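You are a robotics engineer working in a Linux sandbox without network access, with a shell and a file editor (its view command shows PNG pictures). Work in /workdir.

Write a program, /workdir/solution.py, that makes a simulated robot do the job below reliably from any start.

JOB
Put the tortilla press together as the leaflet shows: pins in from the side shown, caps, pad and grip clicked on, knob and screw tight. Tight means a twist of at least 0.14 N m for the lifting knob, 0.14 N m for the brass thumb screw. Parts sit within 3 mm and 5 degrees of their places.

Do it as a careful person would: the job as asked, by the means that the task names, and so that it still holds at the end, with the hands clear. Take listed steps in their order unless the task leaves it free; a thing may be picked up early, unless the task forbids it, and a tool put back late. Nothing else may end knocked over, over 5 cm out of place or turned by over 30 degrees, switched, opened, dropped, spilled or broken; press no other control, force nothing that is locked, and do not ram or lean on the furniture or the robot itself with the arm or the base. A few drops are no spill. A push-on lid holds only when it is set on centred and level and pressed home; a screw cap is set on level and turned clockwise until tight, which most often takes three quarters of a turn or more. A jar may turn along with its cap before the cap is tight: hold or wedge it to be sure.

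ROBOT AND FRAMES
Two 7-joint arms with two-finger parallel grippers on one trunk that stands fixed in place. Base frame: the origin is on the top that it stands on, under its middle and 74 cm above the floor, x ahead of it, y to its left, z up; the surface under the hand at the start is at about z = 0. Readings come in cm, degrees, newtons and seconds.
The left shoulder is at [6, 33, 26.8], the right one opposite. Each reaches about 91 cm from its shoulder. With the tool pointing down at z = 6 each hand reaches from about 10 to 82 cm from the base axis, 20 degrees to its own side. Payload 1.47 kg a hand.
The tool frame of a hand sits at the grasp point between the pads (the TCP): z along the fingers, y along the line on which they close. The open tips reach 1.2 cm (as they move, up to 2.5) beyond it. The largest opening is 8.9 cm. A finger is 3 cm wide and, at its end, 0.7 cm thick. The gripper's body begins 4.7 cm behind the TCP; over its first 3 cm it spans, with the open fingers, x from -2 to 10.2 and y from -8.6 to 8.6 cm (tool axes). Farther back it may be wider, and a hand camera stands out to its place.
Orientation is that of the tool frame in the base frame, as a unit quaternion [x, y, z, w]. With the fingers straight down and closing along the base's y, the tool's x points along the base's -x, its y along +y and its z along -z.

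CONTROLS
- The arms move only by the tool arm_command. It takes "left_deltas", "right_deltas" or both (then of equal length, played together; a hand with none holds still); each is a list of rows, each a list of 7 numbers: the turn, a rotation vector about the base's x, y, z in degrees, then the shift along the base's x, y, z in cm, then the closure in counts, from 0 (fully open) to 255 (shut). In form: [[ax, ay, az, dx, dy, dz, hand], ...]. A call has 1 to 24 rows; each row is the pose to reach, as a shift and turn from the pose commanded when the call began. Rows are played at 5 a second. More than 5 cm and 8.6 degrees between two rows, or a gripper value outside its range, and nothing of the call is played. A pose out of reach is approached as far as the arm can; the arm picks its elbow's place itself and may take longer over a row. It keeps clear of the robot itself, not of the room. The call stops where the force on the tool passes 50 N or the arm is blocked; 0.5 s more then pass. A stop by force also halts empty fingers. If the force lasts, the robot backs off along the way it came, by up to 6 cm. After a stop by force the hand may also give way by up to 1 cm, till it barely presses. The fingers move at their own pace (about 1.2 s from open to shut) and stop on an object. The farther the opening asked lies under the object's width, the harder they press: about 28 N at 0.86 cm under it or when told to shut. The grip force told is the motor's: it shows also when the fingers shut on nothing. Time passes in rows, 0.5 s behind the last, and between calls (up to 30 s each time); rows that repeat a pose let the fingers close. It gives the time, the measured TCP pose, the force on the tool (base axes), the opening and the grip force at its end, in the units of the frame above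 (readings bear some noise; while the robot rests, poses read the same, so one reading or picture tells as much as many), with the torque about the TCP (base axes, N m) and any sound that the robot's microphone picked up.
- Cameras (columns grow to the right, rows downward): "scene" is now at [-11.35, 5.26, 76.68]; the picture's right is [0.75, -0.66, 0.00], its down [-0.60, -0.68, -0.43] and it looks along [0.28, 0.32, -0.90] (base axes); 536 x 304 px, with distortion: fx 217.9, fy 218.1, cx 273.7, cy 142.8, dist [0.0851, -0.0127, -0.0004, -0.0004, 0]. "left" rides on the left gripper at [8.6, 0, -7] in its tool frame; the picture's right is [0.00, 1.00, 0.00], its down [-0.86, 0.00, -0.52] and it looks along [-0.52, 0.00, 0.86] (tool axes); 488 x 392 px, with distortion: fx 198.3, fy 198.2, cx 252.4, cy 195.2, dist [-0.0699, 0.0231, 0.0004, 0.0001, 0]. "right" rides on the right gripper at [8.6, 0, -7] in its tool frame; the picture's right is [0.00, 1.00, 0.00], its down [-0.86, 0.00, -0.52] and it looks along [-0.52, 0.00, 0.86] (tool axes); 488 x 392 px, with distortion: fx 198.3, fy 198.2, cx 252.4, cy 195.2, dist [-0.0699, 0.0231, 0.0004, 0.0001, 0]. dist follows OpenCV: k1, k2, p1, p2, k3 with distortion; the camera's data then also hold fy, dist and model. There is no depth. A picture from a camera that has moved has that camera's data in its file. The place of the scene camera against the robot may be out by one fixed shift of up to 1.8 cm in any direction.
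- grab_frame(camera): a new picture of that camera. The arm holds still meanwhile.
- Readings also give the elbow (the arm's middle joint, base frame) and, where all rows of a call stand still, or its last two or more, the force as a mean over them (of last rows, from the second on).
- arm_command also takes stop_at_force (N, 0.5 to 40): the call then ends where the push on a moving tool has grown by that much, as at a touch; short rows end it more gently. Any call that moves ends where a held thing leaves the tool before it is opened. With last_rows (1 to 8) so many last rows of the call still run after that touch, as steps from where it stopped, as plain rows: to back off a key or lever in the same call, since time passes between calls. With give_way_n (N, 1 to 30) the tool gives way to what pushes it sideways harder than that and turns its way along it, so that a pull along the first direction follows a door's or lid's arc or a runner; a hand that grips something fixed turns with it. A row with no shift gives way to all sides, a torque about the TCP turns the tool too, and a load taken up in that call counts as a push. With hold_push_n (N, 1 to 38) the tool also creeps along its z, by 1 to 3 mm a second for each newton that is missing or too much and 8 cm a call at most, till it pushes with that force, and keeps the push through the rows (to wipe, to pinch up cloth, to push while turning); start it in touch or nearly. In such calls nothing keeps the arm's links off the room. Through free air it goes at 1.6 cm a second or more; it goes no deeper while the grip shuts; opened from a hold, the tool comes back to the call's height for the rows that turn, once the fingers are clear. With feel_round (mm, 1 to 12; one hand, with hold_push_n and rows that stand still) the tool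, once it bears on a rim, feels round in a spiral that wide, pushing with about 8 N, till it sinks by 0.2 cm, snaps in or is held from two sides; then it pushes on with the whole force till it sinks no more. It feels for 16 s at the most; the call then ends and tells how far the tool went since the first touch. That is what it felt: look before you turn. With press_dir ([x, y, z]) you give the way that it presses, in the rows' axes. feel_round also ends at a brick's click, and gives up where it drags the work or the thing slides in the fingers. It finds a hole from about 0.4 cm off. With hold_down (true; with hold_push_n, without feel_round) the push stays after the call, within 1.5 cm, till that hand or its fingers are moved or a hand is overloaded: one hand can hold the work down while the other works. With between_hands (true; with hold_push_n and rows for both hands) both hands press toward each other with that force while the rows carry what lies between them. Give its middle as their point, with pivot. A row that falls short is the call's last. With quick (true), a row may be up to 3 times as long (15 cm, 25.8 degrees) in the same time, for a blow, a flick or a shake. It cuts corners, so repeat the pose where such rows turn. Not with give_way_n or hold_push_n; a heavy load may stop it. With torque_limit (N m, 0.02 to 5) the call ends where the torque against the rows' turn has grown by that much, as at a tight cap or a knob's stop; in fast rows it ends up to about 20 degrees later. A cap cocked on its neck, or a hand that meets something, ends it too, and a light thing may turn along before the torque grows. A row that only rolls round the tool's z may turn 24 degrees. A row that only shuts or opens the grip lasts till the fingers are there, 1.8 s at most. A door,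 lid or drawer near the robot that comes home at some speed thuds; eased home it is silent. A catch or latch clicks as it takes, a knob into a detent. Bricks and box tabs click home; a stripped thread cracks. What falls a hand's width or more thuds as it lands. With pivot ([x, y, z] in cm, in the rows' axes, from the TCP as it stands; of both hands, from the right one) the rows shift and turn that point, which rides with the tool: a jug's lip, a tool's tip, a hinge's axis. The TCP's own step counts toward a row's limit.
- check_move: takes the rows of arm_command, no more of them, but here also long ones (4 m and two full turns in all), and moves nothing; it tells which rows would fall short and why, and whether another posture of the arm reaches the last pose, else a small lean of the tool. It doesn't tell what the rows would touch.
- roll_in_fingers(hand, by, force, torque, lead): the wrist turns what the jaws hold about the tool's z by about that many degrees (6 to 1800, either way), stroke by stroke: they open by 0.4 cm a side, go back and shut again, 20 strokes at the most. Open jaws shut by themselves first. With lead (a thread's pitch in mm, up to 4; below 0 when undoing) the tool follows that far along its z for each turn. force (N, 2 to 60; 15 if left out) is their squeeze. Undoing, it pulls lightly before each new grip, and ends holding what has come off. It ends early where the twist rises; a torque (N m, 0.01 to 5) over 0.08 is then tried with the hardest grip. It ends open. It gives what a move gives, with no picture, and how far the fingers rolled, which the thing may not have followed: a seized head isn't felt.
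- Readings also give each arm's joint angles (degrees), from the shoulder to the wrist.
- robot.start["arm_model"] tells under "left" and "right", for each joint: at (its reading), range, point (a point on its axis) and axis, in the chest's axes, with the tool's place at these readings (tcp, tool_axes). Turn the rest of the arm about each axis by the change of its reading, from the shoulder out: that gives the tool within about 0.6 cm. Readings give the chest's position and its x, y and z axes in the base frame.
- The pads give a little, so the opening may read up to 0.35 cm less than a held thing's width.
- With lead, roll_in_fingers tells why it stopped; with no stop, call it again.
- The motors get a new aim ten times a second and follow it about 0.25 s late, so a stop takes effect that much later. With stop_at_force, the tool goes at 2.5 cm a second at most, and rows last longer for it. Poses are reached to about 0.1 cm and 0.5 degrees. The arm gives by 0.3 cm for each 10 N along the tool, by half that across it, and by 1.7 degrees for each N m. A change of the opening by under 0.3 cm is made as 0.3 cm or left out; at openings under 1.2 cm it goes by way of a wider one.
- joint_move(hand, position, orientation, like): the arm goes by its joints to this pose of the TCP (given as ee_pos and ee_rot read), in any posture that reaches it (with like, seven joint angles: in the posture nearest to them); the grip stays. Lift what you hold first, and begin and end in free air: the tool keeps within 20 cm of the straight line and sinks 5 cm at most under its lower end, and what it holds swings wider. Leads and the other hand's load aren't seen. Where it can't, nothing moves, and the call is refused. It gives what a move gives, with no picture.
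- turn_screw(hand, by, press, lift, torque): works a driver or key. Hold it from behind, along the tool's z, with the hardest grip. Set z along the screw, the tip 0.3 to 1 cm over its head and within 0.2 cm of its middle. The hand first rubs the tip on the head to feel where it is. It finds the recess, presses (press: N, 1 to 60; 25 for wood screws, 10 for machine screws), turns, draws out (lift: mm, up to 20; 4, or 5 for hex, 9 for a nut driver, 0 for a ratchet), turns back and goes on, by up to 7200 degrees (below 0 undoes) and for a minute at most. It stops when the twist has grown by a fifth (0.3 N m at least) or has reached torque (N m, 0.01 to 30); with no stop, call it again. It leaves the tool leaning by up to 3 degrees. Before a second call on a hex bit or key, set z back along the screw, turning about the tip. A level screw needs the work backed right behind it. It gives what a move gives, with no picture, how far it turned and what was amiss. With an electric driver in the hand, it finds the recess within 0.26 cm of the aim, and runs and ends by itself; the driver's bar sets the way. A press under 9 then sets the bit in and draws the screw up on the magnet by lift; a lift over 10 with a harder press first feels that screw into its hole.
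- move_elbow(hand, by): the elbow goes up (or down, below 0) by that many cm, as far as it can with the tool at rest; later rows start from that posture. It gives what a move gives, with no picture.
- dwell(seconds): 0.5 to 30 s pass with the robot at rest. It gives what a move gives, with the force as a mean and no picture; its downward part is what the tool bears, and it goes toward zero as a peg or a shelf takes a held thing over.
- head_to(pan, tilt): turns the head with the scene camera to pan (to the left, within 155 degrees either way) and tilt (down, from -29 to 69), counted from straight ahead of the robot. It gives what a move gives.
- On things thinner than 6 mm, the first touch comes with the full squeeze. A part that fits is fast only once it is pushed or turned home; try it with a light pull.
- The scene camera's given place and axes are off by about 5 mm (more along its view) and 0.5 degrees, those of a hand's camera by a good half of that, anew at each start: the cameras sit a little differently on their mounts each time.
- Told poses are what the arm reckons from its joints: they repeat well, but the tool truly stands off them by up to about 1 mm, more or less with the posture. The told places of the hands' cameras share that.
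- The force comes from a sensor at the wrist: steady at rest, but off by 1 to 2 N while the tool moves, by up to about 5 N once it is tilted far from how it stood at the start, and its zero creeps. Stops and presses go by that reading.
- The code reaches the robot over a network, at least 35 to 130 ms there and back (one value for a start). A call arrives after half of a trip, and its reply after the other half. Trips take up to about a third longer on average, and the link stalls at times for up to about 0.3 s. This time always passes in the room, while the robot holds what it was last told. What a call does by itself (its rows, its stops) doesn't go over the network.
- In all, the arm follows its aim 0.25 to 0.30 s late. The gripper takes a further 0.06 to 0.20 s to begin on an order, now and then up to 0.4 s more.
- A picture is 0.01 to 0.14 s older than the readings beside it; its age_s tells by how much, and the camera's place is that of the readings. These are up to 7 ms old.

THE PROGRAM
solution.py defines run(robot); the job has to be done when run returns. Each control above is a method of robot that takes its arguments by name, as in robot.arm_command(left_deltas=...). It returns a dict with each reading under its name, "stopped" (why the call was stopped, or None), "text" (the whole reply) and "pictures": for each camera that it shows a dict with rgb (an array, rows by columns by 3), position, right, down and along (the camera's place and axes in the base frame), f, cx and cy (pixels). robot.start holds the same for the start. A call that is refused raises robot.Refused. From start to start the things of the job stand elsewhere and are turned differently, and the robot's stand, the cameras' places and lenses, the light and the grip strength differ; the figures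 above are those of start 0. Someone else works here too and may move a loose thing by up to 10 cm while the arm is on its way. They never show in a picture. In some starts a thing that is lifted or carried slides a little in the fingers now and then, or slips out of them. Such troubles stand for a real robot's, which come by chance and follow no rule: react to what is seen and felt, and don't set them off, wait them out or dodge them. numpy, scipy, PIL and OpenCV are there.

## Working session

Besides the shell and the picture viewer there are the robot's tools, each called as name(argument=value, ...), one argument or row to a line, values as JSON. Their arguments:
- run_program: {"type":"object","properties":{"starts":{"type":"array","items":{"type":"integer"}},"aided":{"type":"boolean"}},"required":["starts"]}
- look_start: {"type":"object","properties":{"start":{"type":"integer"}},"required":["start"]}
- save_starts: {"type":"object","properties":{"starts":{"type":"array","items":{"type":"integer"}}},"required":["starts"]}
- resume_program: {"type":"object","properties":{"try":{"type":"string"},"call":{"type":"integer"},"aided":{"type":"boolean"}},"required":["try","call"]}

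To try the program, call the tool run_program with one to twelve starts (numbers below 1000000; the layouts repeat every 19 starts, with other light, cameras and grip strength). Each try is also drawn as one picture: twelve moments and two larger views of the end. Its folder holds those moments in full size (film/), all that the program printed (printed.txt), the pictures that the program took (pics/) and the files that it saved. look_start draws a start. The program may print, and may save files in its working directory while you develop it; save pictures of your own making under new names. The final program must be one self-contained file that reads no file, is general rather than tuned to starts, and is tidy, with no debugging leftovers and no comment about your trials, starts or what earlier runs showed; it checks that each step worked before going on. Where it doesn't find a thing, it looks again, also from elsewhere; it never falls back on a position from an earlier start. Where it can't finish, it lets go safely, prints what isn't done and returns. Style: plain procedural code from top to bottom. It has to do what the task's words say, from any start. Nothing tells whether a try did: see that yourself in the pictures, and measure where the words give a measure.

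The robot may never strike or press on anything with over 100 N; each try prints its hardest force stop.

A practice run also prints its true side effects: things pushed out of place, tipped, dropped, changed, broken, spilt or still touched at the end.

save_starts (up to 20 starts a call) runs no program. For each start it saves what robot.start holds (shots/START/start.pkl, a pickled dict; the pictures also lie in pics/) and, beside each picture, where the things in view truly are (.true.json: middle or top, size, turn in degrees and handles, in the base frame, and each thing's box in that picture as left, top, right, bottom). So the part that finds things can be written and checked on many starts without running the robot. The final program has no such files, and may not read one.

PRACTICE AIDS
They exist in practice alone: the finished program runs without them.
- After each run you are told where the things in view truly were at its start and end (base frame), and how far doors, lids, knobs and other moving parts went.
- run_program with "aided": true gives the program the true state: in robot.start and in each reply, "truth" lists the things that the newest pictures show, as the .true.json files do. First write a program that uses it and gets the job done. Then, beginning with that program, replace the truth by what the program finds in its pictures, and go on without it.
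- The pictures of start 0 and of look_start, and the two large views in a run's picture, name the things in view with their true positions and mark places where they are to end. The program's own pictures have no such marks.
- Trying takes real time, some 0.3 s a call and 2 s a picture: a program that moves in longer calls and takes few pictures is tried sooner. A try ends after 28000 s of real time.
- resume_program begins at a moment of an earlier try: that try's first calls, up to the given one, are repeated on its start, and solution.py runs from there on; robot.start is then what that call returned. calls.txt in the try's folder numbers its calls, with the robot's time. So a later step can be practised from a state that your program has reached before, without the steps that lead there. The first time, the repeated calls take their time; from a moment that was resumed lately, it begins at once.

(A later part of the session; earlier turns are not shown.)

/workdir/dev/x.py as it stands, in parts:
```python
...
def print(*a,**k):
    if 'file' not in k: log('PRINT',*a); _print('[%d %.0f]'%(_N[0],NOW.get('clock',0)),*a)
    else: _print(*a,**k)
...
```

```bash
cd /workdir && cat src/i_plan.py src/j_motion.py
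```

```text
# ---------------------------------------------------------------- choosing grasps

# The width at which the jaws meet a part, and how far they open to take it.
WIDTH = {"base": 5.8, "liner": 1.4, "plate": 1.2, "lever": 1.4, "pin": 1.57, "cap": 1.57, "grip": 1.9, "pad": 2.4,
         "knob": 2.75, "screw": 2.45}
OPENING = {kind: width + (1.4 if kind == "cap" else 1.9) for kind, width in WIDTH.items()}
# Round parts: the stretch of the axis that the jaws can hold.
STRETCH = {"pin": (7.3, 9.1), "cap": (0, 1.78), "grip": (2.2, 5.6), "pad": (0, 1.3), "knob": (1.6, 2.7), "screw": (1.5, 2.62)}
# Grasps that leave a round part free to go on: the tool's slants to the axis, how near to the part's origin
# the fingers come, and how far they reach past the axis.
FITTING = {"pin": ((90,), (7.6,), (0.9, 0.6, 0.4)), "cap": ((90,), (1.28,), (0.55, 0.4)), "grip": ((90, 75, 105), (2.45,), (0.8, 0.5)),
           "pad": ((0, 15, 30, 45), (0.3, 0.5), (1.5, 1.1, 0.7)),
           "knob": ((0, 15, 30, 45, 60), (1.2, 1.6, 2.0), (1.5, 1.1, 0.7)),
           "screw": ((0, 15, 30, 45, 60), (1.2, 1.6, 2.0), (1.5, 1.1, 0.7))}
# Other parts: the lowest points of the finger tips, the best side for the camera, and the leans allowed.
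HANDLES = {"base": ([(0, 9.9, 1.3), (0, -9.9, 1.3)], 90, (0, -15, 15)),
           "liner": ([(9.3, 0, 0.5)], -90, (0, -15, 15, -30, 30)), "plate": ([(0, 3.0, 0.9)], 90, (0, -10, 10, -20, 20)),
           "lever": ([(0, 7.0, 2.8)], -90, (0, -10, 10, -20, 20))}
# From how far away a part goes to its seat, along its own z.
LEAD_IN = {"liner": 1.2, "plate": 2.7, "lever": 2.8, "pin": 7.7, "cap": 1.7, "grip": 7.9, "pad": 1.6, "knob": 1.8, "screw": 1.7}
THREADED = ("knob", "screw")
FIRST_TURN = flat(0, 0, -40)
HOVER = 13.0
SIDE_WALL = 90.0   # how far to the right of the parts board the table ends at a wall
FAILED = []   # hands and tool frames that the robot could not get to
BUSY = ["left"]   # the hand that is not parked


def round_grasps(kind, slants, lows, beyonds):
    """Tool frames in a round part's axes, with what speaks against each."""
    tools, costs, tip = [], [], tip_reach(WIDTH[kind])
    stretch = np.outer(np.linspace(*STRETCH[kind], 30), Z)
    length = np.ptp(STRETCH[kind])
    for slant, low, beyond, side in itertools.product(slants, lows, beyonds, (1, -1)):
        s, c = np.sin(np.radians(slant)), np.cos(np.radians(slant))
        axes = axes_about((-s, 0, -c), (side * c, 0, -side * s))
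        T = frame(np.array([1.5 * abs(c) - beyond, 0, low + 1.5 * s]) - axes[:, 2] * tip, axes)
        local = at(inverse(T), stretch)
        held = length * np.mean((abs(local[:, 0]) < 1.5) & (local[:, 2] < tip - 0.2))
        if held > 0.42:
            blind = side < 0 and kind in ("pin", "cap", "grip")
            askew = kind in THREADED and (slant, beyond) != (0, 1.5)
            tools.append(T)
            costs.append(4 * max(0, 1 - held / min(length, 2.5)) + abs(1.5 - beyond) + 3 * blind + 1.5 * askew)
    return np.array(tools), np.array(costs) - min(costs)


def tip_at(point, yaw, lean, opening):
    """The tool frame in which the lowest edge of the finger tips is as high as a point, and their middle over it."""
    return pointing_down(point + Z * 1.5 * abs(np.sin(np.radians(lean))), yaw, lean) @ frame(-Z * tip_reach(opening))


def grasps(kind, fitting):
    if kind in HANDLES:
        points, yaw, leans = HANDLES[kind]
        choices, blind = list(itertools.product(points, (0, 180), leans)), 2.0 if fitting and kind != "liner" else 0.2
        return (np.array([tip_at(point, yaw + turned, lean, WIDTH[kind]) for point, turned, lean in choices]),
                np.array([blind * turned / 180 for _, turned, _ in choices]))
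    if fitting:
        return round_grasps(kind, *FITTING[kind])
    first, last = STRETCH[kind]
    slants = (75, 90, 105) if kind in ("pin", "grip") else range(0, 181, 15)
    return round_grasps(kind, slants, np.arange(first - 2.85, last - 0.4, 0.3), (0.4, 0.7, 1.1, 1.5, 1.9, 2.3))


def spins(name, T):
    """All the frames that put a part in the same place."""
    if kind_of(name) in HANDLES:
        return T[None]
    level = frame(T[:3, 3], axes_about(T[:3, 2], Z if abs(T[2, 2]) < 0.9 else X))
    return np.array([level @ flat(0, 0, spin) for spin in range(0, 360, 10)])


def raised(T, height):
    T = np.array(T)
    T[..., 2, 3] = np.maximum(T[..., 2, 3], height)
    return T


def strain(hand, tools, openings, maps, limit=2000):
    """What speaks against each of some tool frames: infinite where the hand would touch something or can't get there."""
    exact, narrow, padded, strange = maps
    lean, roll = np.degrees(np.arccos(np.clip(-tools[:, 2, 2], -1, 1))), abs(tools[:, 2, 1])
    cost = np.where((lean < 67) & (roll < 0.52), (lean / 30) ** 2 + (roll / 0.3) ** 2 + 0.4 * (hand not in BUSY), np.inf)
    for failed_hand, T in FAILED:
        if failed_hand == hand:
            near = ramp(np.linalg.norm(tools[:, :2, 3] - T[:2, 3], axis=1), 6, 2)
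            cost += near * (1.5 + 7 * ramp(abs(tools[:, :3, :3] - T[:3, :3]).max(axis=(1, 2)), 0.6, 0.1))
    live = np.flatnonzero(np.isfinite(cost))
    fingers = spread(tools[live], np.vstack([finger_points(opening) for opening in openings]))
    clear = headroom(fingers, exact)
    live, fingers, clear = live[clear > 0.08], fingers[clear > 0.08], clear[clear > 0.08]
    body = spread(tools[live], body_points(max(openings)))
    above, beside = headroom(body, padded), np.minimum(room_from_robot(hand, body), room_from_robot(hand, fingers))
    extra = 2 * ramp(clear, 0.3, 0.08) + 1.2 * (headroom(fingers, narrow) < 0) + 0.4 * (headroom(fingers, padded) < 0)
    extra += ramp(above, 2.5, 0.6) + 2 * ramp(beside, 2.5, 0)
    extra += 8 * (strange[cells(fingers)] * (fingers[..., 2] < 3)).mean(axis=1) + 4 * (strange[cells(body)] * ramp(body[..., 2], 14, 4)).max(axis=1)
    cost[live] += np.where((above > 0.6) & (beside > 0), extra, np.inf)
    total, live = np.full(len(tools), np.inf), live[np.argsort(cost[live])[:limit]]
    live = live[np.isfinite(cost[live])]
    if len(live):
        q, reached = postures(hand, np.concatenate([tools[live], raised(tools[live], HOVER)]))
        elbow_to_wall = SHOULDER[hand][1] + LINKS[2, 2] * np.sin(np.radians(q[:, 1])) - WORLD["board"][1, 3] + SIDE_WALL
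        reached &= elbow_to_wall > 10
        awkward = 1.5 * ramp(q[:, 3], 170, 178) + 5 * ramp(q[:, 3], 70, 30) + abs(q[:, 2]) / 15
        awkward += ramp(abs(q[:, 6]), 140, 171) + abs(q[:, 6]) / 500
        total[live] = cost[live] + np.where(reached, awkward, np.inf).reshape(2, -1).max(axis=0)
    return total


def placing_strain(name, hand, goals, tools, fitting):
    """What speaks against bringing a part to each goal with each grasp, as a table of grasps by goals."""
    kind, maps = kind_of(name), obstacles(name, *family(name))
    stages = [np.eye(4)]
    if fitting and kind in THREADED:
        stages += [FIRST_TURN]
    if fitting and kind in ("pin", "cap", "grip"):
        stages += [frame(Z * back) for back in np.arange(LEAD_IN[kind], 0, -2.7)]
    costs = [strain(hand, ((goals @ stage)[None] @ tools[:, None]).reshape(-1, 4, 4), (WIDTH[kind], WIDTH[kind] + 1.2)[:1 if count else 2], maps)
             for count, stage in enumerate(stages)]
    return np.max(costs, axis=0).reshape(len(tools), len(goals))


def taking_strain(name, hand, starts, tools):
    """What speaks against taking a part at each start with each grasp, as a table of grasps by starts."""
    openings = WIDTH[kind_of(name)], OPENING[kind_of(name)]
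    return strain(hand, (starts[None] @ tools[:, None]).reshape(-1, 4, 4), openings, obstacles(name), 6000).reshape(len(tools), len(starts))


def best_way(name, start, goals, fitting, extra=0.0, hands=HANDS):
    """The hand, grasp, start frame and goal frame that bring a part from its start to one of some goals, or None."""
    starts, ways = spins(name, start), []
    tools, costs = grasps(kind_of(name), fitting)
    for hand in hands if len(goals) else ():
        taking = taking_strain(name, hand, starts, tools)
        usable = np.flatnonzero(np.isfinite(taking.min(axis=1)))
        if len(usable):
            placing = placing_strain(name, hand, goals, tools[usable], fitting) + extra
            total = costs[usable] + taking[usable].min(axis=1) + placing.min(axis=1)
            best = total.argmin()
            ways.append({"cost": total[best], "hand": hand, "grasp": tools[usable[best]], "fitting": fitting,
                         "start": starts[taking[usable[best]].argmin()], "goal": goals[placing[best].argmin()]})
    return cheapest(ways)


def cheapest(ways):
    return min((way for way in ways if way and np.isfinite(way["cost"])), key=lambda way: way["cost"], default=None)


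def way_to_seat(name, start):
    return best_way(name, start, spins(name, seat_of(name)), True)


def seat_is_open(name):
    """Whether either hand could bring a part to its seat."""
    goals, tools = spins(name, seat_of(name)), grasps(kind_of(name), True)[0]
    return any(np.isfinite(placing_strain(name, hand, goals, tools, True).min()) for hand in HANDS)


def free_spots(name, count):
    """Points of the bare table with room to set a part down, the handiest first."""
    radius = np.linalg.norm((CORNERS[kind_of(name)] - MIDDLE[kind_of(name)])[:, :2 if kind_of(name) in HANDLES else 3], axis=1).max()
    free = ROOM["bare"] & ~footprint(all_but(name), 0.5) & (GRID[..., 1] > WORLD["board"][1, 3] - 18)
    spare = cv2.distanceTransform(free.astype(np.uint8), cv2.DIST_L2, 5) * CELL - radius
    left, right, trunk = (np.linalg.norm(GRID - centre[:2], axis=-1) for centre in (SHOULDER["left"], SHOULDER["right"], np.zeros(2)))
    handy = np.minimum(spare, 6) - 0.5 * np.maximum(28 - np.minimum(left, right), 0) - 0.5 * np.maximum(20 - trunk, 0)
    handy -= 0.1 * np.maximum(np.maximum(left, right) - 66, 0) + 0.5 * np.maximum(GRID[..., 0] - 43, 0)
    handy[spare < (0.0 if radius > 6 else 1.5)] = -np.inf
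    spots = []
    while len(spots) < count and np.isfinite(handy.max()):
        spots.append(GRID[np.unravel_index(handy.argmax(), handy.shape)])
        handy[np.linalg.norm(GRID - spots[-1], axis=-1) < 7] = -np.inf
    return spots


def releases(name, spot, tilts, drops=(0.0,)):
    """Frames in which a part may be let go over a spot, with what speaks against each. The first tilt is the best."""
    frames, costs = [], []
    for tilt, drop, yaw in itertools.product(tilts, drops, range(0, 360, 30)):
        for spin in (0,) if kind_of(name) in HANDLES else (0, 180):
            frames.append(resting(name, spot, yaw, tilt, drop) @ flat(0, 0, spin))
            costs.append(3 * drop + abs(tilt - tilts[0]) / 10)
    return np.array(frames), np.array(costs)


def way_by_table(name, start):
    """A way to a place on the table from which the part gets to its seat more easily, or None.

    A part that lies the wrong way up is turned by about a quarter at a time."""
    kind, rest, ways = kind_of(name), rest_of(name, start), []
    options = [((rest,), (0.0,))] if rest in {"pad": (0,), "cap": (90,)}.get(kind, (0, 57, 69, 85.5, 90)) else []
    if rest == 180 or kind == "cap" and rest == 0:
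        options.append(((90, 105) if rest else (90, 75, 60), (0.0, 0.4, 0.8, 1.2)))
    elif kind == "pad" and rest == 90:
        options.append(((0, 15, 30), (0.0, 0.4, 0.8)))
    elif kind in THREADED and rest:
        options.append(((0,) if kind == "knob" else (57,), (0.0,)))
    for spot, (tilts, drops), hand in itertools.product(free_spots(name, 8), options, HANDS):
        if sum(way["hand"] == hand for way in ways) < 3:
            goals, extra = releases(name, spot, tilts, drops)
            way = best_way(name, start, goals, False, extra, (hand,))
            onward = way and (way_to_seat(name, way["goal"]) if len(drops) == 1 else {"cost": 6.0})
            ways += [{**way, "cost": way["cost"] + onward["cost"] + 3}] if onward else []
    return cheapest(ways)


def slidable(name, goals):
    """For each of some frames, whether a thing can be slid there over the bare table."""
    others = all_but(name, *family(name))
    taken = ~ROOM["bare"] | footprint(others, 1.0 if name == "base" else 0.5)
    if name == "base":
        taken |= footprint({other: T for other, T in others.items() if kind_of(other) in RESTS and other not in BEARER}, 3.0)
    outline = np.vstack([at(inverse(WORLD[name]) @ WORLD[part], CORNERS[kind_of(part)][::2]) for part in [name] + family(name)])
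    before, after = at(WORLD[name], outline), spread(goals, outline)
    return np.all([taken[cells(before + (after - before) * share)].sum(axis=1) <= taken[cells(before)].sum() * (1 - share)
                   for share in (0.5, 0.75, 1.0)], axis=0)


def cramping(bases):
    """For each of some frames of the base, how much room the hands lack for the work that is left."""
    points = [(0, 14, 0), (-5, -2.2, 0), (5, -2.2, 0)]
    for end, y in (("back", HINGE_Y), ("front", -HINGE_Y)):
        needs = ((-4.8,), (6.5, 8.0) * (end + " cap" not in DONE), (-12.4, -10.5, -8.5, -6.5) * (BEARER.get(end + " pin") != "base"))
        points += [(x, y, 0) for need in needs for x in need]
    points = spread(bases, np.array(points))
    tall = cv2.distanceTransform((heights(all_but("base", *family("base"))) < 2.5).astype(np.uint8), cv2.DIST_L2, 5) * CELL
    pedestal = np.min([np.linalg.norm((points - SHOULDER[hand])[..., :2], axis=-1) for hand in HANDS], axis=0)
    lacks = [19 - pedestal, 13 - np.linalg.norm(points, axis=-1), ROOM["sheets"][cells(points + 4 * X)] / 3, 3 * (3.8 - tall[cells(points[:, 1:])])]
    return sum(np.maximum(lack.max(axis=1), 0) for lack in lacks)


def roomier_places(yaws, gain):
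    """The best few frames that the base can be slid to for more room, with what speaks against each."""
    base, moves = WORLD["base"], np.array(list(itertools.product(range(-12, 13), range(-12, 13), yaws)))
    places = np.array([shifted(base, (dx, dy, 0)) @ flat(0, 0, yaw) for dx, dy, yaw in moves])
    costs = cramping(places) + 0.2 * np.hypot(*moves[:, :2].T) + 0.1 * abs(moves[:, :2] @ base[:2, 0]) + 0.05 * abs(moves[:, 2])
    usable = np.flatnonzero(slidable("base", places) & (costs < cramping(base[None])[0] - gain))
    best = usable[np.argsort(costs[usable])[:16]]
    return places[best], costs[best]


def handier_places(name):
    """Frames that a loose part can be slid to and then be taken from, with what speaks against each."""
    places = np.array([shifted(WORLD[name], turn(Z, way) @ X * 5.5) for way in range(0, 360, 20)])
    places, tools = places[slidable(name, places)], grasps(kind_of(name), False)[0][::1 if name in HANDLES else 5]
    return places, np.array([min(taking_strain(name, hand, spins(name, place), tools).min() for hand in HANDS) for place in places])


def way_to_shove(name, places, costs):
    """The hand and the tool's frames at start and end with which the shut fingers shove a thing to one of some places, or None."""
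    things, ways = [name] + family(name), []
    own, middle = heights({thing: WORLD[thing] for thing in things}), at(WORLD[name], MIDDLE[kind_of(name)] * (name not in ("liner", "plate")))
    stances = np.array([tip_at(np.r_[middle[:2], 1.4 if name == "base" else 0.15], yaw, lean, 0)
                        for yaw in range(0, 360, 30) for lean in (0, 15, 30, 45, -15, -30)])
    fingers, backs = spread(stances, finger_points(0)), np.arange(17, -1, -0.25)
    for place, cost in zip(places, costs):
        shift, starts = (place - WORLD[name])[:3, 3], stances.copy()
        touching = np.array([headroom(fingers - unit(shift) * back, own) < 0 for back in backs])
        starts[:, :3, 3] -= np.outer(backs[touching.argmax(axis=0)] + 1.0, unit(shift))
        ends = shifted(starts, shift + 0.8 * unit(shift))
        for hand in HANDS if np.isfinite(cost) else ():
            total = np.max([strain(hand, starts, (0,), obstacles())] +
                           [strain(hand, tools, (0,), obstacles(*things)) for tools in ((starts + ends) / 2, ends)], axis=0)
            ways.append({"cost": cost + total.min(), "hand": hand, "start": starts[total.argmin()], "end": ends[total.argmin()]})
    return cheapest(ways)


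# ---------------------------------------------------------------- moving the arms

NOW = {}    # the robot, its latest readings, and how many snaps it has heard
CLOSURE = {"left": 0, "right": 0}
LOAD = {}   # the part that is held: name, hand, the way planned, and its frame in the tool's axes as taken and as last seen
LOST = {}   # the things to be looked for, each with its last frame
INSPECTED = set()   # the loose parts that have been seen from close by
PARK = {"left": pointing_down((26, 77, 38), 70), "right": pointing_down((46, -35, 38), 0)}


class Trouble(Exception):
    """A step did not go as it should."""


def tool(hand):
    return frame(NOW[hand + "_ee_pos"], Rotation.from_quat(NOW[hand + "_ee_rot"]).as_matrix())


def gap(hand):
    return NOW[hand + "_finger_gap"]


def joints_of(hand):
    return np.array(NOW[hand + "_joint angles"], float)


def load_frame():
    return tool(LOAD["hand"]) @ LOAD["frame"]


def forget(name):
    """Notes that a thing has to be looked for again."""
    if LOAD.get("name") == name:
        LOST[name] = load_frame()
        LOAD.clear()
    else:
        LOST[name] = WORLD[name]
    INSPECTED.discard(name)
    if name not in ("base", "board"):
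        WORLD.pop(name, None)
        BEARER.pop(name, None)


def lose(name, why):
    forget(name)
    raise Trouble("the %s %s" % (name, why))


def call(control, **arguments):
    """Runs one of the robot's controls and notes its readings. Tells why it stopped or was refused, if it was."""
    try:
        NOW.update(getattr(NOW["robot"], control)(**arguments))
    except NOW["robot"].Refused as refusal:
        return str(refusal)
    NOW["snaps"] += any(line.startswith("heard") and "snap" in line for line in NOW["text"].splitlines())
    if LOAD and gap(LOAD["hand"]) < WIDTH[kind_of(LOAD["name"])] / 2:
        lose(LOAD["name"], "has slipped out of the fingers")
    return NOW["stopped"]


def play(hand, frames, **options):
    """Moves the tool through some frames, five a second."""
    here = tool(hand)
    for first in range(0, len(frames), 20):
        batch = frames[first:first + 20]
        rows = [[*map(float, rotation_between(here, T)), *map(float, T[:3, 3] - here[:3, 3]), CLOSURE[hand]] for T in batch]
        stopped, here = call("arm_command", **{hand + "_deltas": rows}, **options), batch[-1]
        if stopped:
            return stopped
    return None


def move(hand, goal, step=3.0, **options):
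    """Moves the tool in a straight line."""
    here = tool(hand)
    shift, turning = goal[:3, 3] - here[:3, 3], rotation_between(here, goal)
    count = max(1, int(np.ceil(max(np.linalg.norm(shift) / step, np.linalg.norm(turning) / 7))))
    frames = [frame(here[:3, 3] + shift * k / count, turn(turning, np.linalg.norm(turning) * k / count) @ here[:3, :3]) for k in range(1, count + 1)]
    return play(hand, frames + frames[-1:], **options)


def apart(A, B):
    """How far two frames differ, with six degrees counted as a centimetre."""
    return float(max(np.linalg.norm(A[:3, 3] - B[:3, 3]), np.linalg.norm(rotation_between(A, B)) / 6))


def hand_points(hand):
    """Points all over a hand and what it holds, in the tool's axes."""
    held = [at(LOAD["frame"], joined(shape_of(LOAD["name"]))["points"][::3])] if LOAD else []
    return np.vstack([finger_points(gap(hand)), body_points(gap(hand)), *held])


def lifted(hand, T, vector):
    """A tool frame moved upwards, and aside in the plane of the pads if the robot's pedestals are in its way up."""
    across, shifts = unit(np.cross(T[:3, 1], Z)), np.arange(-4, 4.1, 0.5)
    tools = np.array([shifted(T, vector * [1, 1, 0] + across * shift + Z * rise) for shift in shifts for rise in (1.5, 4, 7)])
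    room = room_from_robot(hand, spread(tools, hand_points(hand))).reshape(len(shifts), -1).min(axis=1)
    return shifted(T, vector + across * shifts[(np.minimum(room, 0.7) - 0.3 * abs(shifts)).argmax()])


def backed(hand, T, distance):
    """A tool frame drawn back upwards, in the plane of the pads."""
    up = unit(Z - T[:3, 1] * T[2, 1])
    return lifted(hand, T, unit(2 * up - T[:3, 2]) * distance)


def give_up(hand, goal):
    FAILED.append((hand, goal))
    raise Trouble("the %s hand did not get to %s" % (hand, np.round(goal[:3, 3])))


def settle(hand, goal):
    """Goes to a frame nearby and trims what is left over."""
    for _ in range(3):
        if apart(tool(hand), goal) < 0.08 or move(hand, goal, 1.5):
            break
    if apart(tool(hand), goal) > 0.4:
        give_up(hand, goal)


def push(hand, goal, limit, step=0.3):
    """Moves straight towards a frame till something pushes back. Tells how far short of it the tool ends."""
    left = np.inf
    for _ in range(4):
        stopped = move(hand, goal, step, stop_at_force=limit)
        before, left = left, np.linalg.norm(goal[:3, 3] - tool(hand)[:3, 3])
        if not stopped or left < 0.15 or before - left < 0.12:
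            break
    if not stopped and left > 0.6:
        FAILED.append((hand, goal))
    return left


def set_gap(hand, opening):
    closure = round(float(np.clip(255 * (1 - opening / OPEN_GAP), 0, 255)))
    if closure != CLOSURE[hand] or abs(gap(hand) - opening) > 0.3:
        CLOSURE[hand] = closure
        play(hand, [tool(hand)])


def swing(hand, goal):
    """Moves an arm by its joints, into the posture with the elbow up."""
    return call("joint_move", hand=hand, position=goal[:3, 3].tolist(), like=postures(hand, goal[None])[0][0].tolist(),
                orientation=Rotation.from_matrix(goal[:3, :3]).as_quat().tolist())


def route(hand, goal):
    """Closely spaced frames along a low, clear way from above the tool to above a goal."""
    here, share = tool(hand), np.linspace(0, 1, 121)
    path = chain(hand, joints_of(hand) + np.outer(share, postures(hand, raised(goal, HOVER)[None])[0][0] - joints_of(hand)))[0]
    path[0], path[-1] = here, goal
    ends = path[[0, -1], :3, 3] - SHOULDER[hand] * [1, 1, 0]
    bearing, radius, level = (np.interp(share, (0, 1), values) for values in
                              (np.arctan2(ends[:, 1], ends[:, 0]), np.linalg.norm(ends[:, :2], axis=1), ends[:, 2]))
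    points, (_, _, padded, strange) = hand_points(hand), obstacles()
    top, ways = np.maximum(np.maximum(padded + 1.3, 6.3), strange * (6.3 if LOAD else 12.5)), []
    for bulge in (0, -3, 3, -7, 7, -12, 12):
        out = np.clip(radius + bulge * np.sin(np.pi * share), min(21 if hand == "left" else 38, radius.min()), max(66, radius.max()))
        path[:, :3, 3] = SHOULDER[hand] * [1, 1, 0] + np.c_[out * np.cos(bearing), out * np.sin(bearing), 0 * out]
        cloud = spread(path, points)
        need, along = -headroom(cloud, top), np.r_[0, np.linalg.norm(np.diff(cloud, axis=0), axis=-1).max(axis=1).cumsum()]
        path[:, 2, 3] = np.maximum((need - 0.6 * abs(along - along[:, None])).max(axis=1), level)
        squeeze = ramp(room_from_robot(hand, spread(path, points)), 2.5, -2).sum()
        ways.append((path[:, 2, 3].max() + path[:, 2, 3].mean() + 0.15 * abs(bulge) + squeeze, path.copy()))
    return min(ways, key=lambda way: way[0])[1]


def glide(hand, goal):
    """Lifts the tool, takes it across, and lowers it to a goal in free air."""
    if not LOAD and abs(joints_of(hand)[2] - postures(hand, raised(tool(hand), 18)[None])[0][0, 2]) > 25:
        move(hand, raised(tool(hand), 18))
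        swing(hand, tool(hand))
    path = route(hand, goal)
    rows = [path[0]]
    for T, ahead in zip(path, path[1:]):
        if np.linalg.norm(ahead[:3, 3] - rows[-1][:3, 3]) > 4 or np.linalg.norm(rotation_between(rows[-1], ahead)) > 7.8:
            rows.append(T)
    stopped = apart(tool(hand), path[0]) > 0.3 and move(hand, path[0])
    stopped = stopped or play(hand, rows[1:] + [path[-1]] * 2)
    if apart(tool(hand), path[-1]) > 1 and not (stopped and "force" in stopped):
        stopped = move(hand, raised(tool(hand), 17)) or swing(hand, raised(path[-1], 17))
    if stopped or apart(tool(hand), goal) > 0.3 and move(hand, goal) or apart(tool(hand), goal) > 1:
        give_up(hand, goal)


def travel(hand, goal):
    """Takes a hand to a goal, with the other one parked out of its way."""
    if hand not in BUSY:
        glide(OTHER[hand], PARK[OTHER[hand]])
        BUSY[0] = hand
    glide(hand, goal)


def look(hand):
    picture = NOW["robot"].grab_frame(camera=hand)["pictures"][hand]
    loads = [(shape_of(LOAD["name"]), load_frame())] if LOAD else []
    return make_view(picture, hand, tool(hand), gap(hand), robot_shapes({arm: joints_of(arm) for arm in HANDS}, hand), loads)
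```

```bash
cd /workdir && cat > dev/t_endtxt.py <<'E'
"""End errors from compact rows typed from run replies: start; base x y yaw; liner; plate; lever; pad; knob; screw; grip."""
import sys,numpy as np
NOM=[('liner',1.5,0),('plate',0,1.5),('lever',0,-0.45),('pad',0,0),('knob',-5,-2.2),('screw',5,-2.2),('grip',0,6.8)]
for l in open(sys.argv[1]):
    v=[float(x) for x in l.split()]
    if not v: continue
    c,yaw=np.array(v[1:3]),np.radians(v[3]); R=np.array([[np.cos(yaw),-np.sin(yaw)],[np.sin(yaw),np.cos(yaw)]])
    E=[(np.array(v[4+2*i:6+2*i])-c)@R-n[1:] for i,n in enumerate(NOM)]
    print(int(v[0]),' '.join('%s %5.2f %5.2f'%(n[0],*e) for n,e in zip(NOM,E)),' max %.2f'%max(map(np.linalg.norm,E)))
E
cat > dev/end047.txt <<'E'
95 36.2 37.1 -91 36.2 35.5 37.6 37.1 35.7 37.2 36.1 37.2 34.1 42.2 33.8 32.2 43.0 37.0
96 33.7 26.6 -93 33.6 24.9 35.2 26.6 33.3 26.6 33.7 26.6 31.7 31.8 31.2 21.8 40.5 26.2
97 35.2 37.1 118 34.4 38.3 33.9 36.4 35.6 37.3 35.2 37.1 39.5 33.6 34.8 42.5 29.1 33.9
98 31.8 35.1 -91 31.8 33.5 33.2 35.1 31.4 35.1 31.8 35.1 29.6 40.1 29.5 30.1 38.7 35.0
99 38.7 27.5 80 39.1 29.0 37.3 27.7 39.2 27.4 38.8 27.5 40.0 22.1 41.9 32.0 32.0 28.6
100 35.5 47.5 180 34.0 47.5 35.5 46.0 35.5 47.9 35.4 47.5 40.4 49.8 30.4 49.6 35.5 40.6
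101 34.6 30.3 -94 34.5 28.8 36.0 30.2 34.1 30.2 34.5 30.4 32.7 35.5 32.0 25.5 41.4 29.8
102 37.1 37.9 83 37.4 39.5 35.7 38.1 37.6 38.0 37.1 37.9 38.7 32.7 39.9 42.6 30.4 38.9
103 31.8 21.4 -103 31.4 20.0 33.1 21.1 31.3 21.5 31.7 21.4 30.8 26.8 28.3 17.1 38.4 19.8
104 31.7 12.4 -93 31.5 11.0 33.2 12.3 31.2 12.3 31.7 12.3 29.7 17.4 29.3 7.4 38.5 11.9
105 32.8 35.9 -74 33.3 34.2 34.2 36.3 32.4 35.6 32.7 35.9 29.3 40.1 31.9 30.5 39.4 37.7
106 31.8 18.6 -102 31.5 17.1 33.2 18.3 31.3 18.6 31.7 18.6 30.6 23.9 28.5 14.1 38.4 17.1
E
python3 dev/t_endtxt.py dev/end047.txt; python3 dev/t_end.py 044 045; python3 -c "
import json,glob
f=sorted(glob.glob('/workdir/shots/1/pics/*.true.json'))[0]
print(open(f).read()[:1200])"
```

```text
95 liner  0.10  0.03 plate -0.02 -0.10 lever -0.09 -0.05 pad -0.10 -0.10 knob -0.06  0.01 screw -0.06 -0.11 grip -0.02  0.00  max 0.14
96 liner  0.20 -0.01 plate -0.08 -0.00 lever  0.02  0.05 pad  0.00  0.00 knob -0.09 -0.07 screw -0.08 -0.05 grip  0.04  0.01  max 0.20
97 liner -0.06  0.14 plate -0.01 -0.02 lever -0.01  0.00 pad  0.00  0.00 knob -0.11  0.05 screw -0.04  0.02 grip  0.04  0.09  max 0.16
98 liner  0.10  0.03 plate -0.02 -0.10 lever  0.01  0.05 pad  0.00  0.00 knob  0.04 -0.09 screw  0.04 -0.01 grip -0.02  0.10  max 0.10
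99 liner  0.05 -0.13 plate -0.05 -0.09 lever -0.01 -0.06 pad  0.02 -0.10 knob -0.09 -0.02 screw -0.01 -0.17 grip -0.08 -0.01  max 0.17
100 liner  0.00  0.00 plate -0.00  0.00 lever  0.00  0.05 pad  0.10  0.00 knob  0.10 -0.10 screw  0.10  0.10 grip -0.00  0.10  max 0.14
101 liner  0.00  0.00 plate  0.00 -0.10 lever  0.13 -0.04 pad -0.09 -0.11 knob -0.05 -0.06 screw -0.03 -0.06 grip  0.02  0.02  max 0.14
102 liner  0.12 -0.10 plate  0.03 -0.09 lever  0.16 -0.03 pad  0.00  0.00 knob  0.03 -0.02 screw  0.01 -0.01 grip  0.18 -0.03  max 0.18
103 liner -0.05 -0.07 plate -0.00 -0.17 lever  0.02 -0.06 pad  0.02 -0.10 knob -0.04  0.01 screw -0.02 -0.24 grip  0.07 -0.01  max 0.24
104 liner -0.09 -0.13 plate  0.02  0.00 lever  0.13 -0.04 pad  0.10  0.01 knob  0.11 -0.06 screw  0.12  0.06 grip  0.14  0.02  max 0.16
105 liner  0.27  0.01 plate  0.00 -0.04 lever  0.18 -0.02 pad -0.03 -0.10 knob -0.00 -0.01 screw -0.06 -0.15 grip  0.09  0.04  max 0.27
106 liner  0.03  0.02 plate  0.00 -0.07 lever  0.10 -0.04 pad  0.02 -0.10 knob  0.07 -0.08 screw  0.09 -0.09 grip  0.10 -0.03  max 0.13
044_62  line -0.10 -0.10 z3.4 +0 plat -0.10 -0.10 z4.0 +0 pad -0.10 -0.10 z5.4 knob  0.00 -0.20 z5.2 scre  0.00 -0.10 z4.8 leve -0.10 -0.10 z4.9 +0 grip -0.10  0.00 z6.8 [-0.4, -0.5]
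044_63  line -0.10 -0.00 z3.4 +0 plat -0.10 -0.10 z4.0 +0 pad -0.09 -0.11 z5.4 knob -0.05 -0.06 z5.2 scre -0.13 -0.07 z4.8 leve  0.03  0.00 z4.9 +1 grip -0.08  0.01 z6.8 [-0.33, -0.47]
044_68  line  0.01  0.12 z3.4 +0 plat -0.10 -0.09 z4.0 -1 pad -0.08 -0.12 z5.4 knob -0.15 -0.02 z5.2 scre -0.11 -0.13 z4.8 leve  0.01 -0.11 z4.9 +0 grip -0.02  0.04 z6.8 [-0.39, -0.49]
044_69  line -0.28  0.05 z3.4 +0 plat -0.12  0.01 z4.0 +0 pad -0.10 -0.02 z5.4 knob -0.15 -0.02 z5.2 scre -0.13 -0.04 z4.8 leve -0.01 -0.01 z4.9 +1 grip -0.14  0.12 z6.8 [-0.41, -0.51]
044_70  line  0.03 -0.02 z3.4 -1 plat -0.00 -0.07 z4.0 -1 pad  0.00  0.00 z5.4 knob -0.05  0.10 z5.2 scre -0.07 -0.08 z4.8 leve  0.01 -0.01 z4.9 +0 grip  0.12  0.02 z6.8 [-0.51, -0.32]
044_71  line  0.05 -0.03 z3.4 -1 plat  0.10 -0.07 z4.0 +0 pad  0.07 -0.12 z5.4 knob  0.07 -0.13 z5.2 scre  0.07 -0.09 z4.8 leve -0.01 -0.01 z4.9 +0 grip  0.09  0.04 z6.8 [-0.48, -0.38]
044_74  line -0.07  0.02 z3.4 +0 plat -0.02 -0.07 z4.0 +0 pad -0.07 -0.12 z5.4 knob -0.04  0.01 z5.2 scre -0.05 -0.15 z4.8 leve -0.01 -0.01 z4.9 +0 grip -0.05  0.07 z6.8 [-0.34, -0.46]
044_75  line  0.01 -0.12 z3.4 +0 plat  0.10 -0.09 z4.0 -1 pad  0.08 -0.12 z5.4 knob  0.03 -0.02 z5.2 scre  0.03 -0.10 z4.8 leve  0.11 -0.03 z4.9 +0 grip  0.12  0.02 z6.8 [-0.41, -0.22]
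044_76  line  0.00 -0.07 z3.4 +0 plat -0.02 -0.20 z4.0 +0 pad  0.00 -0.10 z5.4 knob  0.04 -0.09 z5.2 scre  0.04 -0.11 z4.8 leve  0.01 -0.10 z4.9 +0 grip -0.02  0.00 z6.8 [-0.43, -0.37]
044_77  line  0.00 -0.02 z3.4 -1 plat  0.03 -0.10 z4.0 -1 pad  0.01 -0.10 z5.4 knob -0.09 -0.07 z5.2 scre -0.07 -0.25 z4.8 leve  0.03 -0.10 z4.9 -1 grip  0.14  0.02 z6.8 [-0.5, -0.3]
044_78  line -0.15  0.19 z3.4 +0 plat -0.05 -0.11 z4.0 +0 pad -0.05 -0.09 z5.4 knob -0.07 -0.09 z5.2 scre -0.00 -0.12 z4.8 leve -0.01 -0.05 z4.9 +0 grip  0.04  0.09 z6.8 [-0.46, -0.48]
044_79  line -0.00  0.03 z3.4 +0 plat -0.03 -0.00 z4.0 -1 pad  0.00  0.00 z5.4 knob -0.06  0.11 z5.2 scre -0.06 -0.01 z4.8 leve -0.09 -0.00 z4.9 -1 grip -0.02  0.10 z6.8 [-0.43, -0.37]
045_64  line  0.03 -0.11 z3.4 +0 plat  0.04 -0.19 z4.0 -1 pad  0.01 -0.10 z5.4 knob  0.03 -0.02 z5.2 scre  0.03 -0.20 z4.8 leve -0.04 -0.11 z4.9 +0 grip -0.03  0.05 z6.8 [-0.43, -0.36]
045_65  line -0.04 -0.05 z3.4 +0 plat -0.05 -0.07 z4.0 +0 pad -0.10 -0.02 z5.4 knob -0.09 -0.10 z5.2 scre -0.01 -0.06 z4.8 leve -0.00 -0.01 z4.9 +0 grip -0.04 -0.01 z6.8 [-0.37, -0.43]
045_66  line -0.09 -0.10 z3.4 +0 plat -0.00  0.00 z4.0 +0 pad  0.00  0.00 z5.4 knob  0.04 -0.05 z5.2 scre  0.06  0.05 z4.8 leve  0.13  0.01 z4.9 -1 grip  0.22  0.03 z6.8 [-0.43, -0.37]
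045_67  line  0.13 -0.04 z3.4 +1 plat -0.00 -0.07 z4.0 -1 pad -0.02 -0.10 z5.4 knob  0.03 -0.02 z5.2 scre  0.03 -0.10 z4.8 leve  0.11 -0.03 z4.9 +0 grip  0.24  0.10 z6.8 [-0.41, -0.32]
045_72  line -0.10  0.07 z3.4 +0 plat  0.03 -0.09 z4.0 -1 pad  0.01 -0.10 z5.4 knob  0.03 -0.02 z5.2 scre  0.03 -0.20 z4.8 leve -0.04 -0.11 z4.9 +0 grip -0.02 -0.05 z6.8 [-0.43, -0.36]
045_73  line  0.00  0.03 z3.4 +0 plat -0.01 -0.20 z4.0 +0 pad  0.01 -0.10 z5.4 knob -0.02 -0.05 z5.2 scre  0.03 -0.17 z4.8 leve  0.04 -0.10 z4.9 +0 grip  0.10  0.04 z6.8 [-0.36, -0.43]
045_80  line -0.05 -0.15 z3.4 +1 plat -0.14 -0.10 z4.0 +0 pad -0.08 -0.12 z5.4 knob -0.07 -0.12 z5.2 scre -0.13 -0.09 z4.8 leve -0.01 -0.11 z4.9 +1 grip -0.18 -0.03 z6.8 [-0.42, -0.57]
045_81  line -0.10 -0.10 z3.4 +0 plat -0.00  0.00 z4.0 +0 pad  0.00  0.00 z5.4 knob  0.00 -0.00 z5.2 scre  0.00 -0.00 z4.8 leve  0.00  0.00 z4.9 +0 grip -0.00  0.10 z6.8 [-0.5, -0.4]
045_88  line -0.09  0.07 z3.4 +0 plat -0.07 -0.09 z4.0 -1 pad -0.10 -0.02 z5.4 knob -0.07 -0.01 z5.2 scre -0.07 -0.10 z4.8 leve -0.02 -0.01 z4.9 -1 grip  0.10  0.04 z6.8 [-0.58, -0.44]
045_90  line  0.08  0.07 z3.4 -1 plat  0.00 -0.04 z4.0 +0 pad  0.00  0.00 z5.4 knob -0.00 -0.01 z5.2 scre  0.07 -0.09 z4.8 leve -0.01 -0.01 z4.9 +0 grip -0.10  0.10 z6.8 [-0.48, -0.38]
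045_93  line  0.03  0.02 z3.4 +0 plat -0.12  0.01 z4.0 -1 pad -0.10 -0.02 z5.4 knob -0.07  0.10 z5.2 scre -0.13 -0.04 z4.8 leve -0.01 -0.01 z4.9 +0 grip  0.07  0.07 z6.8 [-0.51, -0.51]
045_94  line  0.03  0.01 z3.4 +0 plat -0.05 -0.17 z4.0 -1 pad -0.02 -0.10 z5.4 knob -0.03 -0.08 z5.2 scre -0.06 -0.19 z4.8 leve  0.10 -0.13 z4.9 +0 grip  0.10  0.01 z6.8 [-0.46, -0.39]
{"time_s": 0.0, "things": [{"name": "press base", "centre": [30.2, 26.7, 2.4], "size": [15.6, 22.8, 4.8], "yaw": -85.0, "tilt": 0, "foot_top_z": [0.0, 4.8], "box": [86, -8, 215, 135]}, {"name": "press liner", "centre": [40.3, 49.4, 1.2], "size": [17.0, 14.0, 2.4], "yaw": -92.0, "tilt": 0, "foot_top_z": [0.0, 2.4], "box": [260, 69, 367, 161]}, {"name": "top plate", "centre": [19.4, 47.5, 1.6], "size": [15.6, 18.6, 3.1], "yaw": 9.0, "tilt": 1, "foot_top_z": [0.0, 3.3], "box": [258, -8, 350, 19]}, {"name": "press lever", "centre": [28.8, 10.9, 3.3], "size": [3.6, 5.1, 20.8], "yaw": -93.0, "tilt": 90, "foot_top_z": [0.8, 5.9], "box": [-13, -16, 52, 120]}, {"name": "hinge pin", "centre": [18.1, 2.2, 2.1], "size": [1.6, 1.6, 9.1], "yaw": 177.0, "tilt": 90, "foot_top_z": [1.1, 3.1]}, {"name": "hinge pin", "centre": [23.1, 1.9, 2.1], "size": [1.6, 1.6, 9.1], "yaw": 177.0, "tilt": 90, "foot_top_z": [1.1, 3.1]}, {"name": "pin cap", "centre": [17.7, -4.9, 1.6], "size": [1.6, 1.6, 1.8], "yaw": 177.0, "tilt": 90, "foot_top_z": [0.7, 2.5]}, {"name": "pin cap", "centre": [22.7, -5.2, 1.6], "size": [1.6, 1.6, 1.8], "yaw": 177.0, "tilt": 90, "foot_top_z": [0.7, 2.5]}, {"name": "lever pad", "centre"
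```

```bash
cd /workdir && head -5 runs/047_start99/calls.txt; grep -n -i -E "force|stop" runs/047_start99/calls.txt | grep -v stop_at_force | head; cat dev/emb.py; cat dev/x.py; cat dev/lg.sh
```

```text
1 4.1 s arm_command
2 8.8 s arm_command
3 10.4 s arm_command
4 10.5 s grab_frame
5 12.4 s arm_command
"""emb.py run call experiment.py : builds solution.py that restores the logged state at that call (a view's call or a work_on call) and runs exp(robot)"""
import sys,base64,zlib,subprocess
exec(open('/workdir/dev/rl.py').read())
R=Run(sys.argv[1]); call=int(sys.argv[2])
cands=[(c,0,v['state']) for c,v in R.views.items() if c<=call]+[(c,1,st) for c,n,st in R.states if c<=call]
c,_,st=sorted(cands,key=lambda x:x[:2])[-1]
st=copy.deepcopy(st); st['MOUNT']=R.mount
st['NOW']={k:v for k,v in st['NOW'].items() if k in ('snaps','surveys','troubles','roomy for','seen closely')}
room={k:(v.astype(np.float16) if v.dtype.kind=='f' else v) for k,v in R.room.items()}
blob=base64.b64encode(zlib.compress(pickle.dumps((st,room),2))).decode()
open('/tmp/exp.py','w').write('''
import base64,zlib
_BLOB=%r
def _run(robot):
    st,room=pickle.loads(zlib.decompress(base64.b64decode(_BLOB)))
    for k,v in st.items():
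        g=globals()[k]
        if isinstance(g,list): g[:]=v
        else: g.update(v)
    ROOM.update({k:(v.astype(np.float32) if v.dtype.kind=='f' else v) for k,v in room.items()})
    NOW.update(robot.start,robot=robot)
    if 'left_ee_pos' not in NOW or 'right_ee_pos' not in NOW: call('dwell',seconds=0.5)
    _N[0]=%d
    exp(robot)
'''%(blob,call)+open(sys.argv[3]).read())
print('state of call',c); subprocess.call(['/workdir/dev/mk.sh','/tmp/exp.py'])


# ======================================================== development logger
import pickle, time, traceback, copy
np.set_printoptions(precision=2, suppress=True, linewidth=200)
TN={'base':'press base','board':'parts board','liner':'press liner','plate':'top plate','pad':'lever pad','knob':'lifting knob','screw':'brass thumb screw','lever':'press lever','grip':'lever grip','pin':'hinge pin','cap':'pin cap'}
_LOG=open('log.txt','w'); _N=[0]; _VIEWS=[]; _STATES=[]; _DEPTH=[0]
def log(*a):
    print('%4d %6.1f'%(_N[0],NOW.get('clock',0)),'  '*_DEPTH[0]+' '.join(str(x) for x in a),file=_LOG,flush=True)
def ps(T): return '%s x%.1f z%s'%(T[:3,3],heading(T[:3,0]),np.round(T[:3,2],3))
def terr(name,T):
    if T is None: return ''
    k=kind_of(name); ts=[t for t in (NOW.get('truth') or []) if t['name']==TN[k]]
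    if not ts: return ''
    m=middle_of(name,T); t=min(ts,key=lambda t:np.linalg.norm(m-t['centre']))
    if k in RESTS: return 'ERR %s tilt %.0f/%s'%(m-t['centre'],angle(T[:3,2],Z),t['tilt'])
    yaw=heading(T[:3,0])
    return 'ERR %s yaw %.1f'%(m-t['centre'],wrap(yaw-t['yaw']))
_STD=('clock','left_','right_','chest','head pan','stops so far','hardest press','left joints allow','right joints allow','stopped','truth'); _HARD=['']
class _Spy:
    def __init__(s,r): s._r=r; s.start=r.start; s.Refused=r.Refused
    def __getattr__(s,n):
        f=getattr(s._r,n)
        def g(**k):
            _N[0]+=1
            try: r=f(**k)
            except s._r.Refused as e:
                log('REFUSED',n,str(e)[:200]); raise
            if n=='grab_frame':
                if 'truth' in r: NOW['truth']=r['truth']
                return r
            h=k.get('hand') or ('left' if 'left_deltas' in k else 'right')
            ex=[l for l in r['text'].split('\n') if l and not l.startswith(_STD)]
            for l in r['text'].split('\n'):
                if l.startswith('hardest press') and l!=_HARD[0]: _HARD[0]=l; print(l)
                elif 'leant' in l: print(l)
            F=np.array(r[h+'_force'])
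            if r['stopped'] or ex or np.linalg.norm(F)>4 or n!='arm_command':
                log('.',n[:5],h[0],r[h+'_ee_pos'],'F',F,'gap',r[h+'_finger_gap'],(r['stopped'] or '')[:70],ex or '','t=%.1f'%r['clock'])
            return r
        return g
def _wrap(fn,before=None,after=None,indent=False):
    f=globals()[fn]
    def g(*a,**k):
        if before: log(before(*a,**k))
        _DEPTH[0]+=indent; t0=time.process_time()
        try: r=f(*a,**k)
        finally: _DEPTH[0]-=indent
        if after:
            s=after(r,*a,**k)
            if s: log(s+(' cpu %.1f'%(time.process_time()-t0) if time.process_time()-t0>1 else ''))
        return r
    globals()[fn]=g
def _state(): return copy.deepcopy(dict(WORLD=WORLD,BEARER=BEARER,MOUNT=MOUNT,LOAD=LOAD,LOST=LOST,DONE=DONE,FAILED=FAILED,BUSY=BUSY,CLOSURE=CLOSURE,INSPECTED=INSPECTED,WOOD=WOOD,NOW={k:v for k,v in NOW.items() if k not in ('robot','pictures','arm_model')}))
def _looked(v,hand):
    _VIEWS.append(dict(call=_N[0],camera=hand,told=v['tool']@MOUNT[hand],focal=v['focal'],centre=v['centre'],dist=v['dist'],tool=v['tool'],gap=v['gap'],joints={h:joints_of(h) for h in HANDS},state=_state()))
    return 'look %s %s'%(hand,ps(tool(hand)))
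def _work(name):
    _STATES.append((_N[0],name,_state())); return '== work_on '+name
def _way(w): return w and '%s cost %.1f start-tool %s goal-tool %s'%(w['hand'],w['cost'],ps(w['start']@w['grasp']),ps(w['goal']@w['grasp']))
_wrap('look',after=_looked)
_wrap('work_on',before=_work,indent=True)
_wrap('fit_mount',after=lambda r,v:'mount %s share %.2f'%(r[0][:3,3]-[8.6,0,-7],r[1]))
_wrap('search',after=lambda r,n,*a:'search %s mark %.2f %s %s'%(n,r[0],r[1] is not None and ps(r[1]),terr(n,r[1])))
_wrap('way_to_seat',after=lambda r,n,s:_DEPTH[0]<=2 and 'way_to_seat %s'%_way(r))
_wrap('way_by_table',after=lambda r,n,s:'way_by_table %s'%_way(r),indent=True)
_wrap('roomier_places',after=lambda r,*a:'roomier %s from %s cramp %.1f'%(len(r[0]) and '%s %.1f'%(ps(r[0][0]),r[1][0]),ps(WORLD['base']),cramping(WORLD['base'][None])[0]))
_wrap('way_to_shove',after=lambda r,n,*a:'way_to_shove %s %s'%(n,r and '%s %.1f %s -> %s'%(r['hand'],r['cost'],ps(r['start']),r['end'][:3,3])))
_wrap('push',after=lambda r,h,g,l,*a:'push left %.2f lim %s at %s'%(r,l,tool(h)[:3,3]))
_wrap('travel',after=lambda r,h,g:'travelled %s %s q%s'%(h,ps(tool(h)),joints_of(h).round(0)))
_wrap('out_of_seat',after=lambda r,n,*a:'out_of_seat %s %.2f'%(n,r))
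_wrap('close_at',after=lambda r,h,g,n:'closed on %s gap %.2f at %s'%(n,gap(h),ps(tool(h))))
_wrap('let_go',after=lambda r,h,o:'let go')
_LAST={}
_fit=fit
def fit(name,T,views,*a,**k):
    r=_fit(name,T,views,*a,**k); _LAST.setdefault('shares',[]).append(r[1]); return r
_judged=judged
def judged(*a,**k):
    r=_judged(*a,**k); _LAST.setdefault('marks',[]).append(r[0]); return r
def _clear(f):
    def g(*a,**k):
        _LAST.clear(); return f(*a,**k)
    return g
for _n in ('refit','check_loose','check_load'): globals()[_n]=_clear(globals()[_n])
_wrap('refit',after=lambda r,n,v,*a,**k:'refit %s %s share %.2f col %.2f %s %s'%(n,r,max(_LAST['shares']),colour_match(n,WORLD[n],v),ps(WORLD[n]),terr(n,WORLD[n])))
_wrap('check_loose',after=lambda r,n,v:'loose %s mark %.2f %s %s'%(n,max(_LAST['marks']),ps(WORLD[n]),terr(n,WORLD[n])))
_wrap('check_load',after=lambda r,v:'load share %.2f n%d moved %s turned %s %s'%(max(_LAST['shares']),len(_LAST['shares']),middle_of(LOAD['name'],LOAD['frame'])-middle_of(LOAD['name'],LOAD['taken']),rotation_between(LOAD['taken'],LOAD['frame']).round(1),terr(LOAD['name'],load_frame()))+' TAKEN '+terr(LOAD['name'],tool(LOAD['hand'])@LOAD['taken'])+' s0 %.2f'%_LAST['shares'][0])
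_wrap('lose',before=lambda n,w:'LOSE %s %s marks %s'%(n,w,np.round(max(_LAST.get('marks',[0])),2)))
for _n in ('find','fetch','deliver','set_down','make_room','clear_away'): _wrap(_n,before=lambda *a,_n=_n:_n+' '+' '.join(map(str,a)),indent=True)
_print=print
def print(*a,**k):
    if 'file' not in k: log('PRINT',*a); _print('[%d %.0f]'%(_N[0],NOW.get('clock',0)),*a)
    else: _print(*a,**k)
_run=run
def run(robot):
    try: _run(_Spy(robot))
    except Exception:
        print(traceback.format_exc()[-1200:])
    finally:
        pickle.dump(dict(views=_VIEWS,states=_STATES,ROOM={k:(v.astype(np.float16) if v.dtype.kind=='f' else v) for k,v in ROOM.items()}),open('log.pkl','wb'))
        print('cpu %.0f'%time.process_time())
#!/bin/bash
# lg.sh run from to [width]
awk -v a=$2 -v b=$3 '$1>=a && $1<=b' /workdir/runs/$1/log.txt | grep -v " look \|== work_on" | sed -E 's/  +/ /g; s/stopped in row ([0-9]+) \([a-z]+ hand\): the force on the tool changed.*  ?t=/STOP\1 t=/; s/\[ /[/g' | cut -c1-${4:-190}
```

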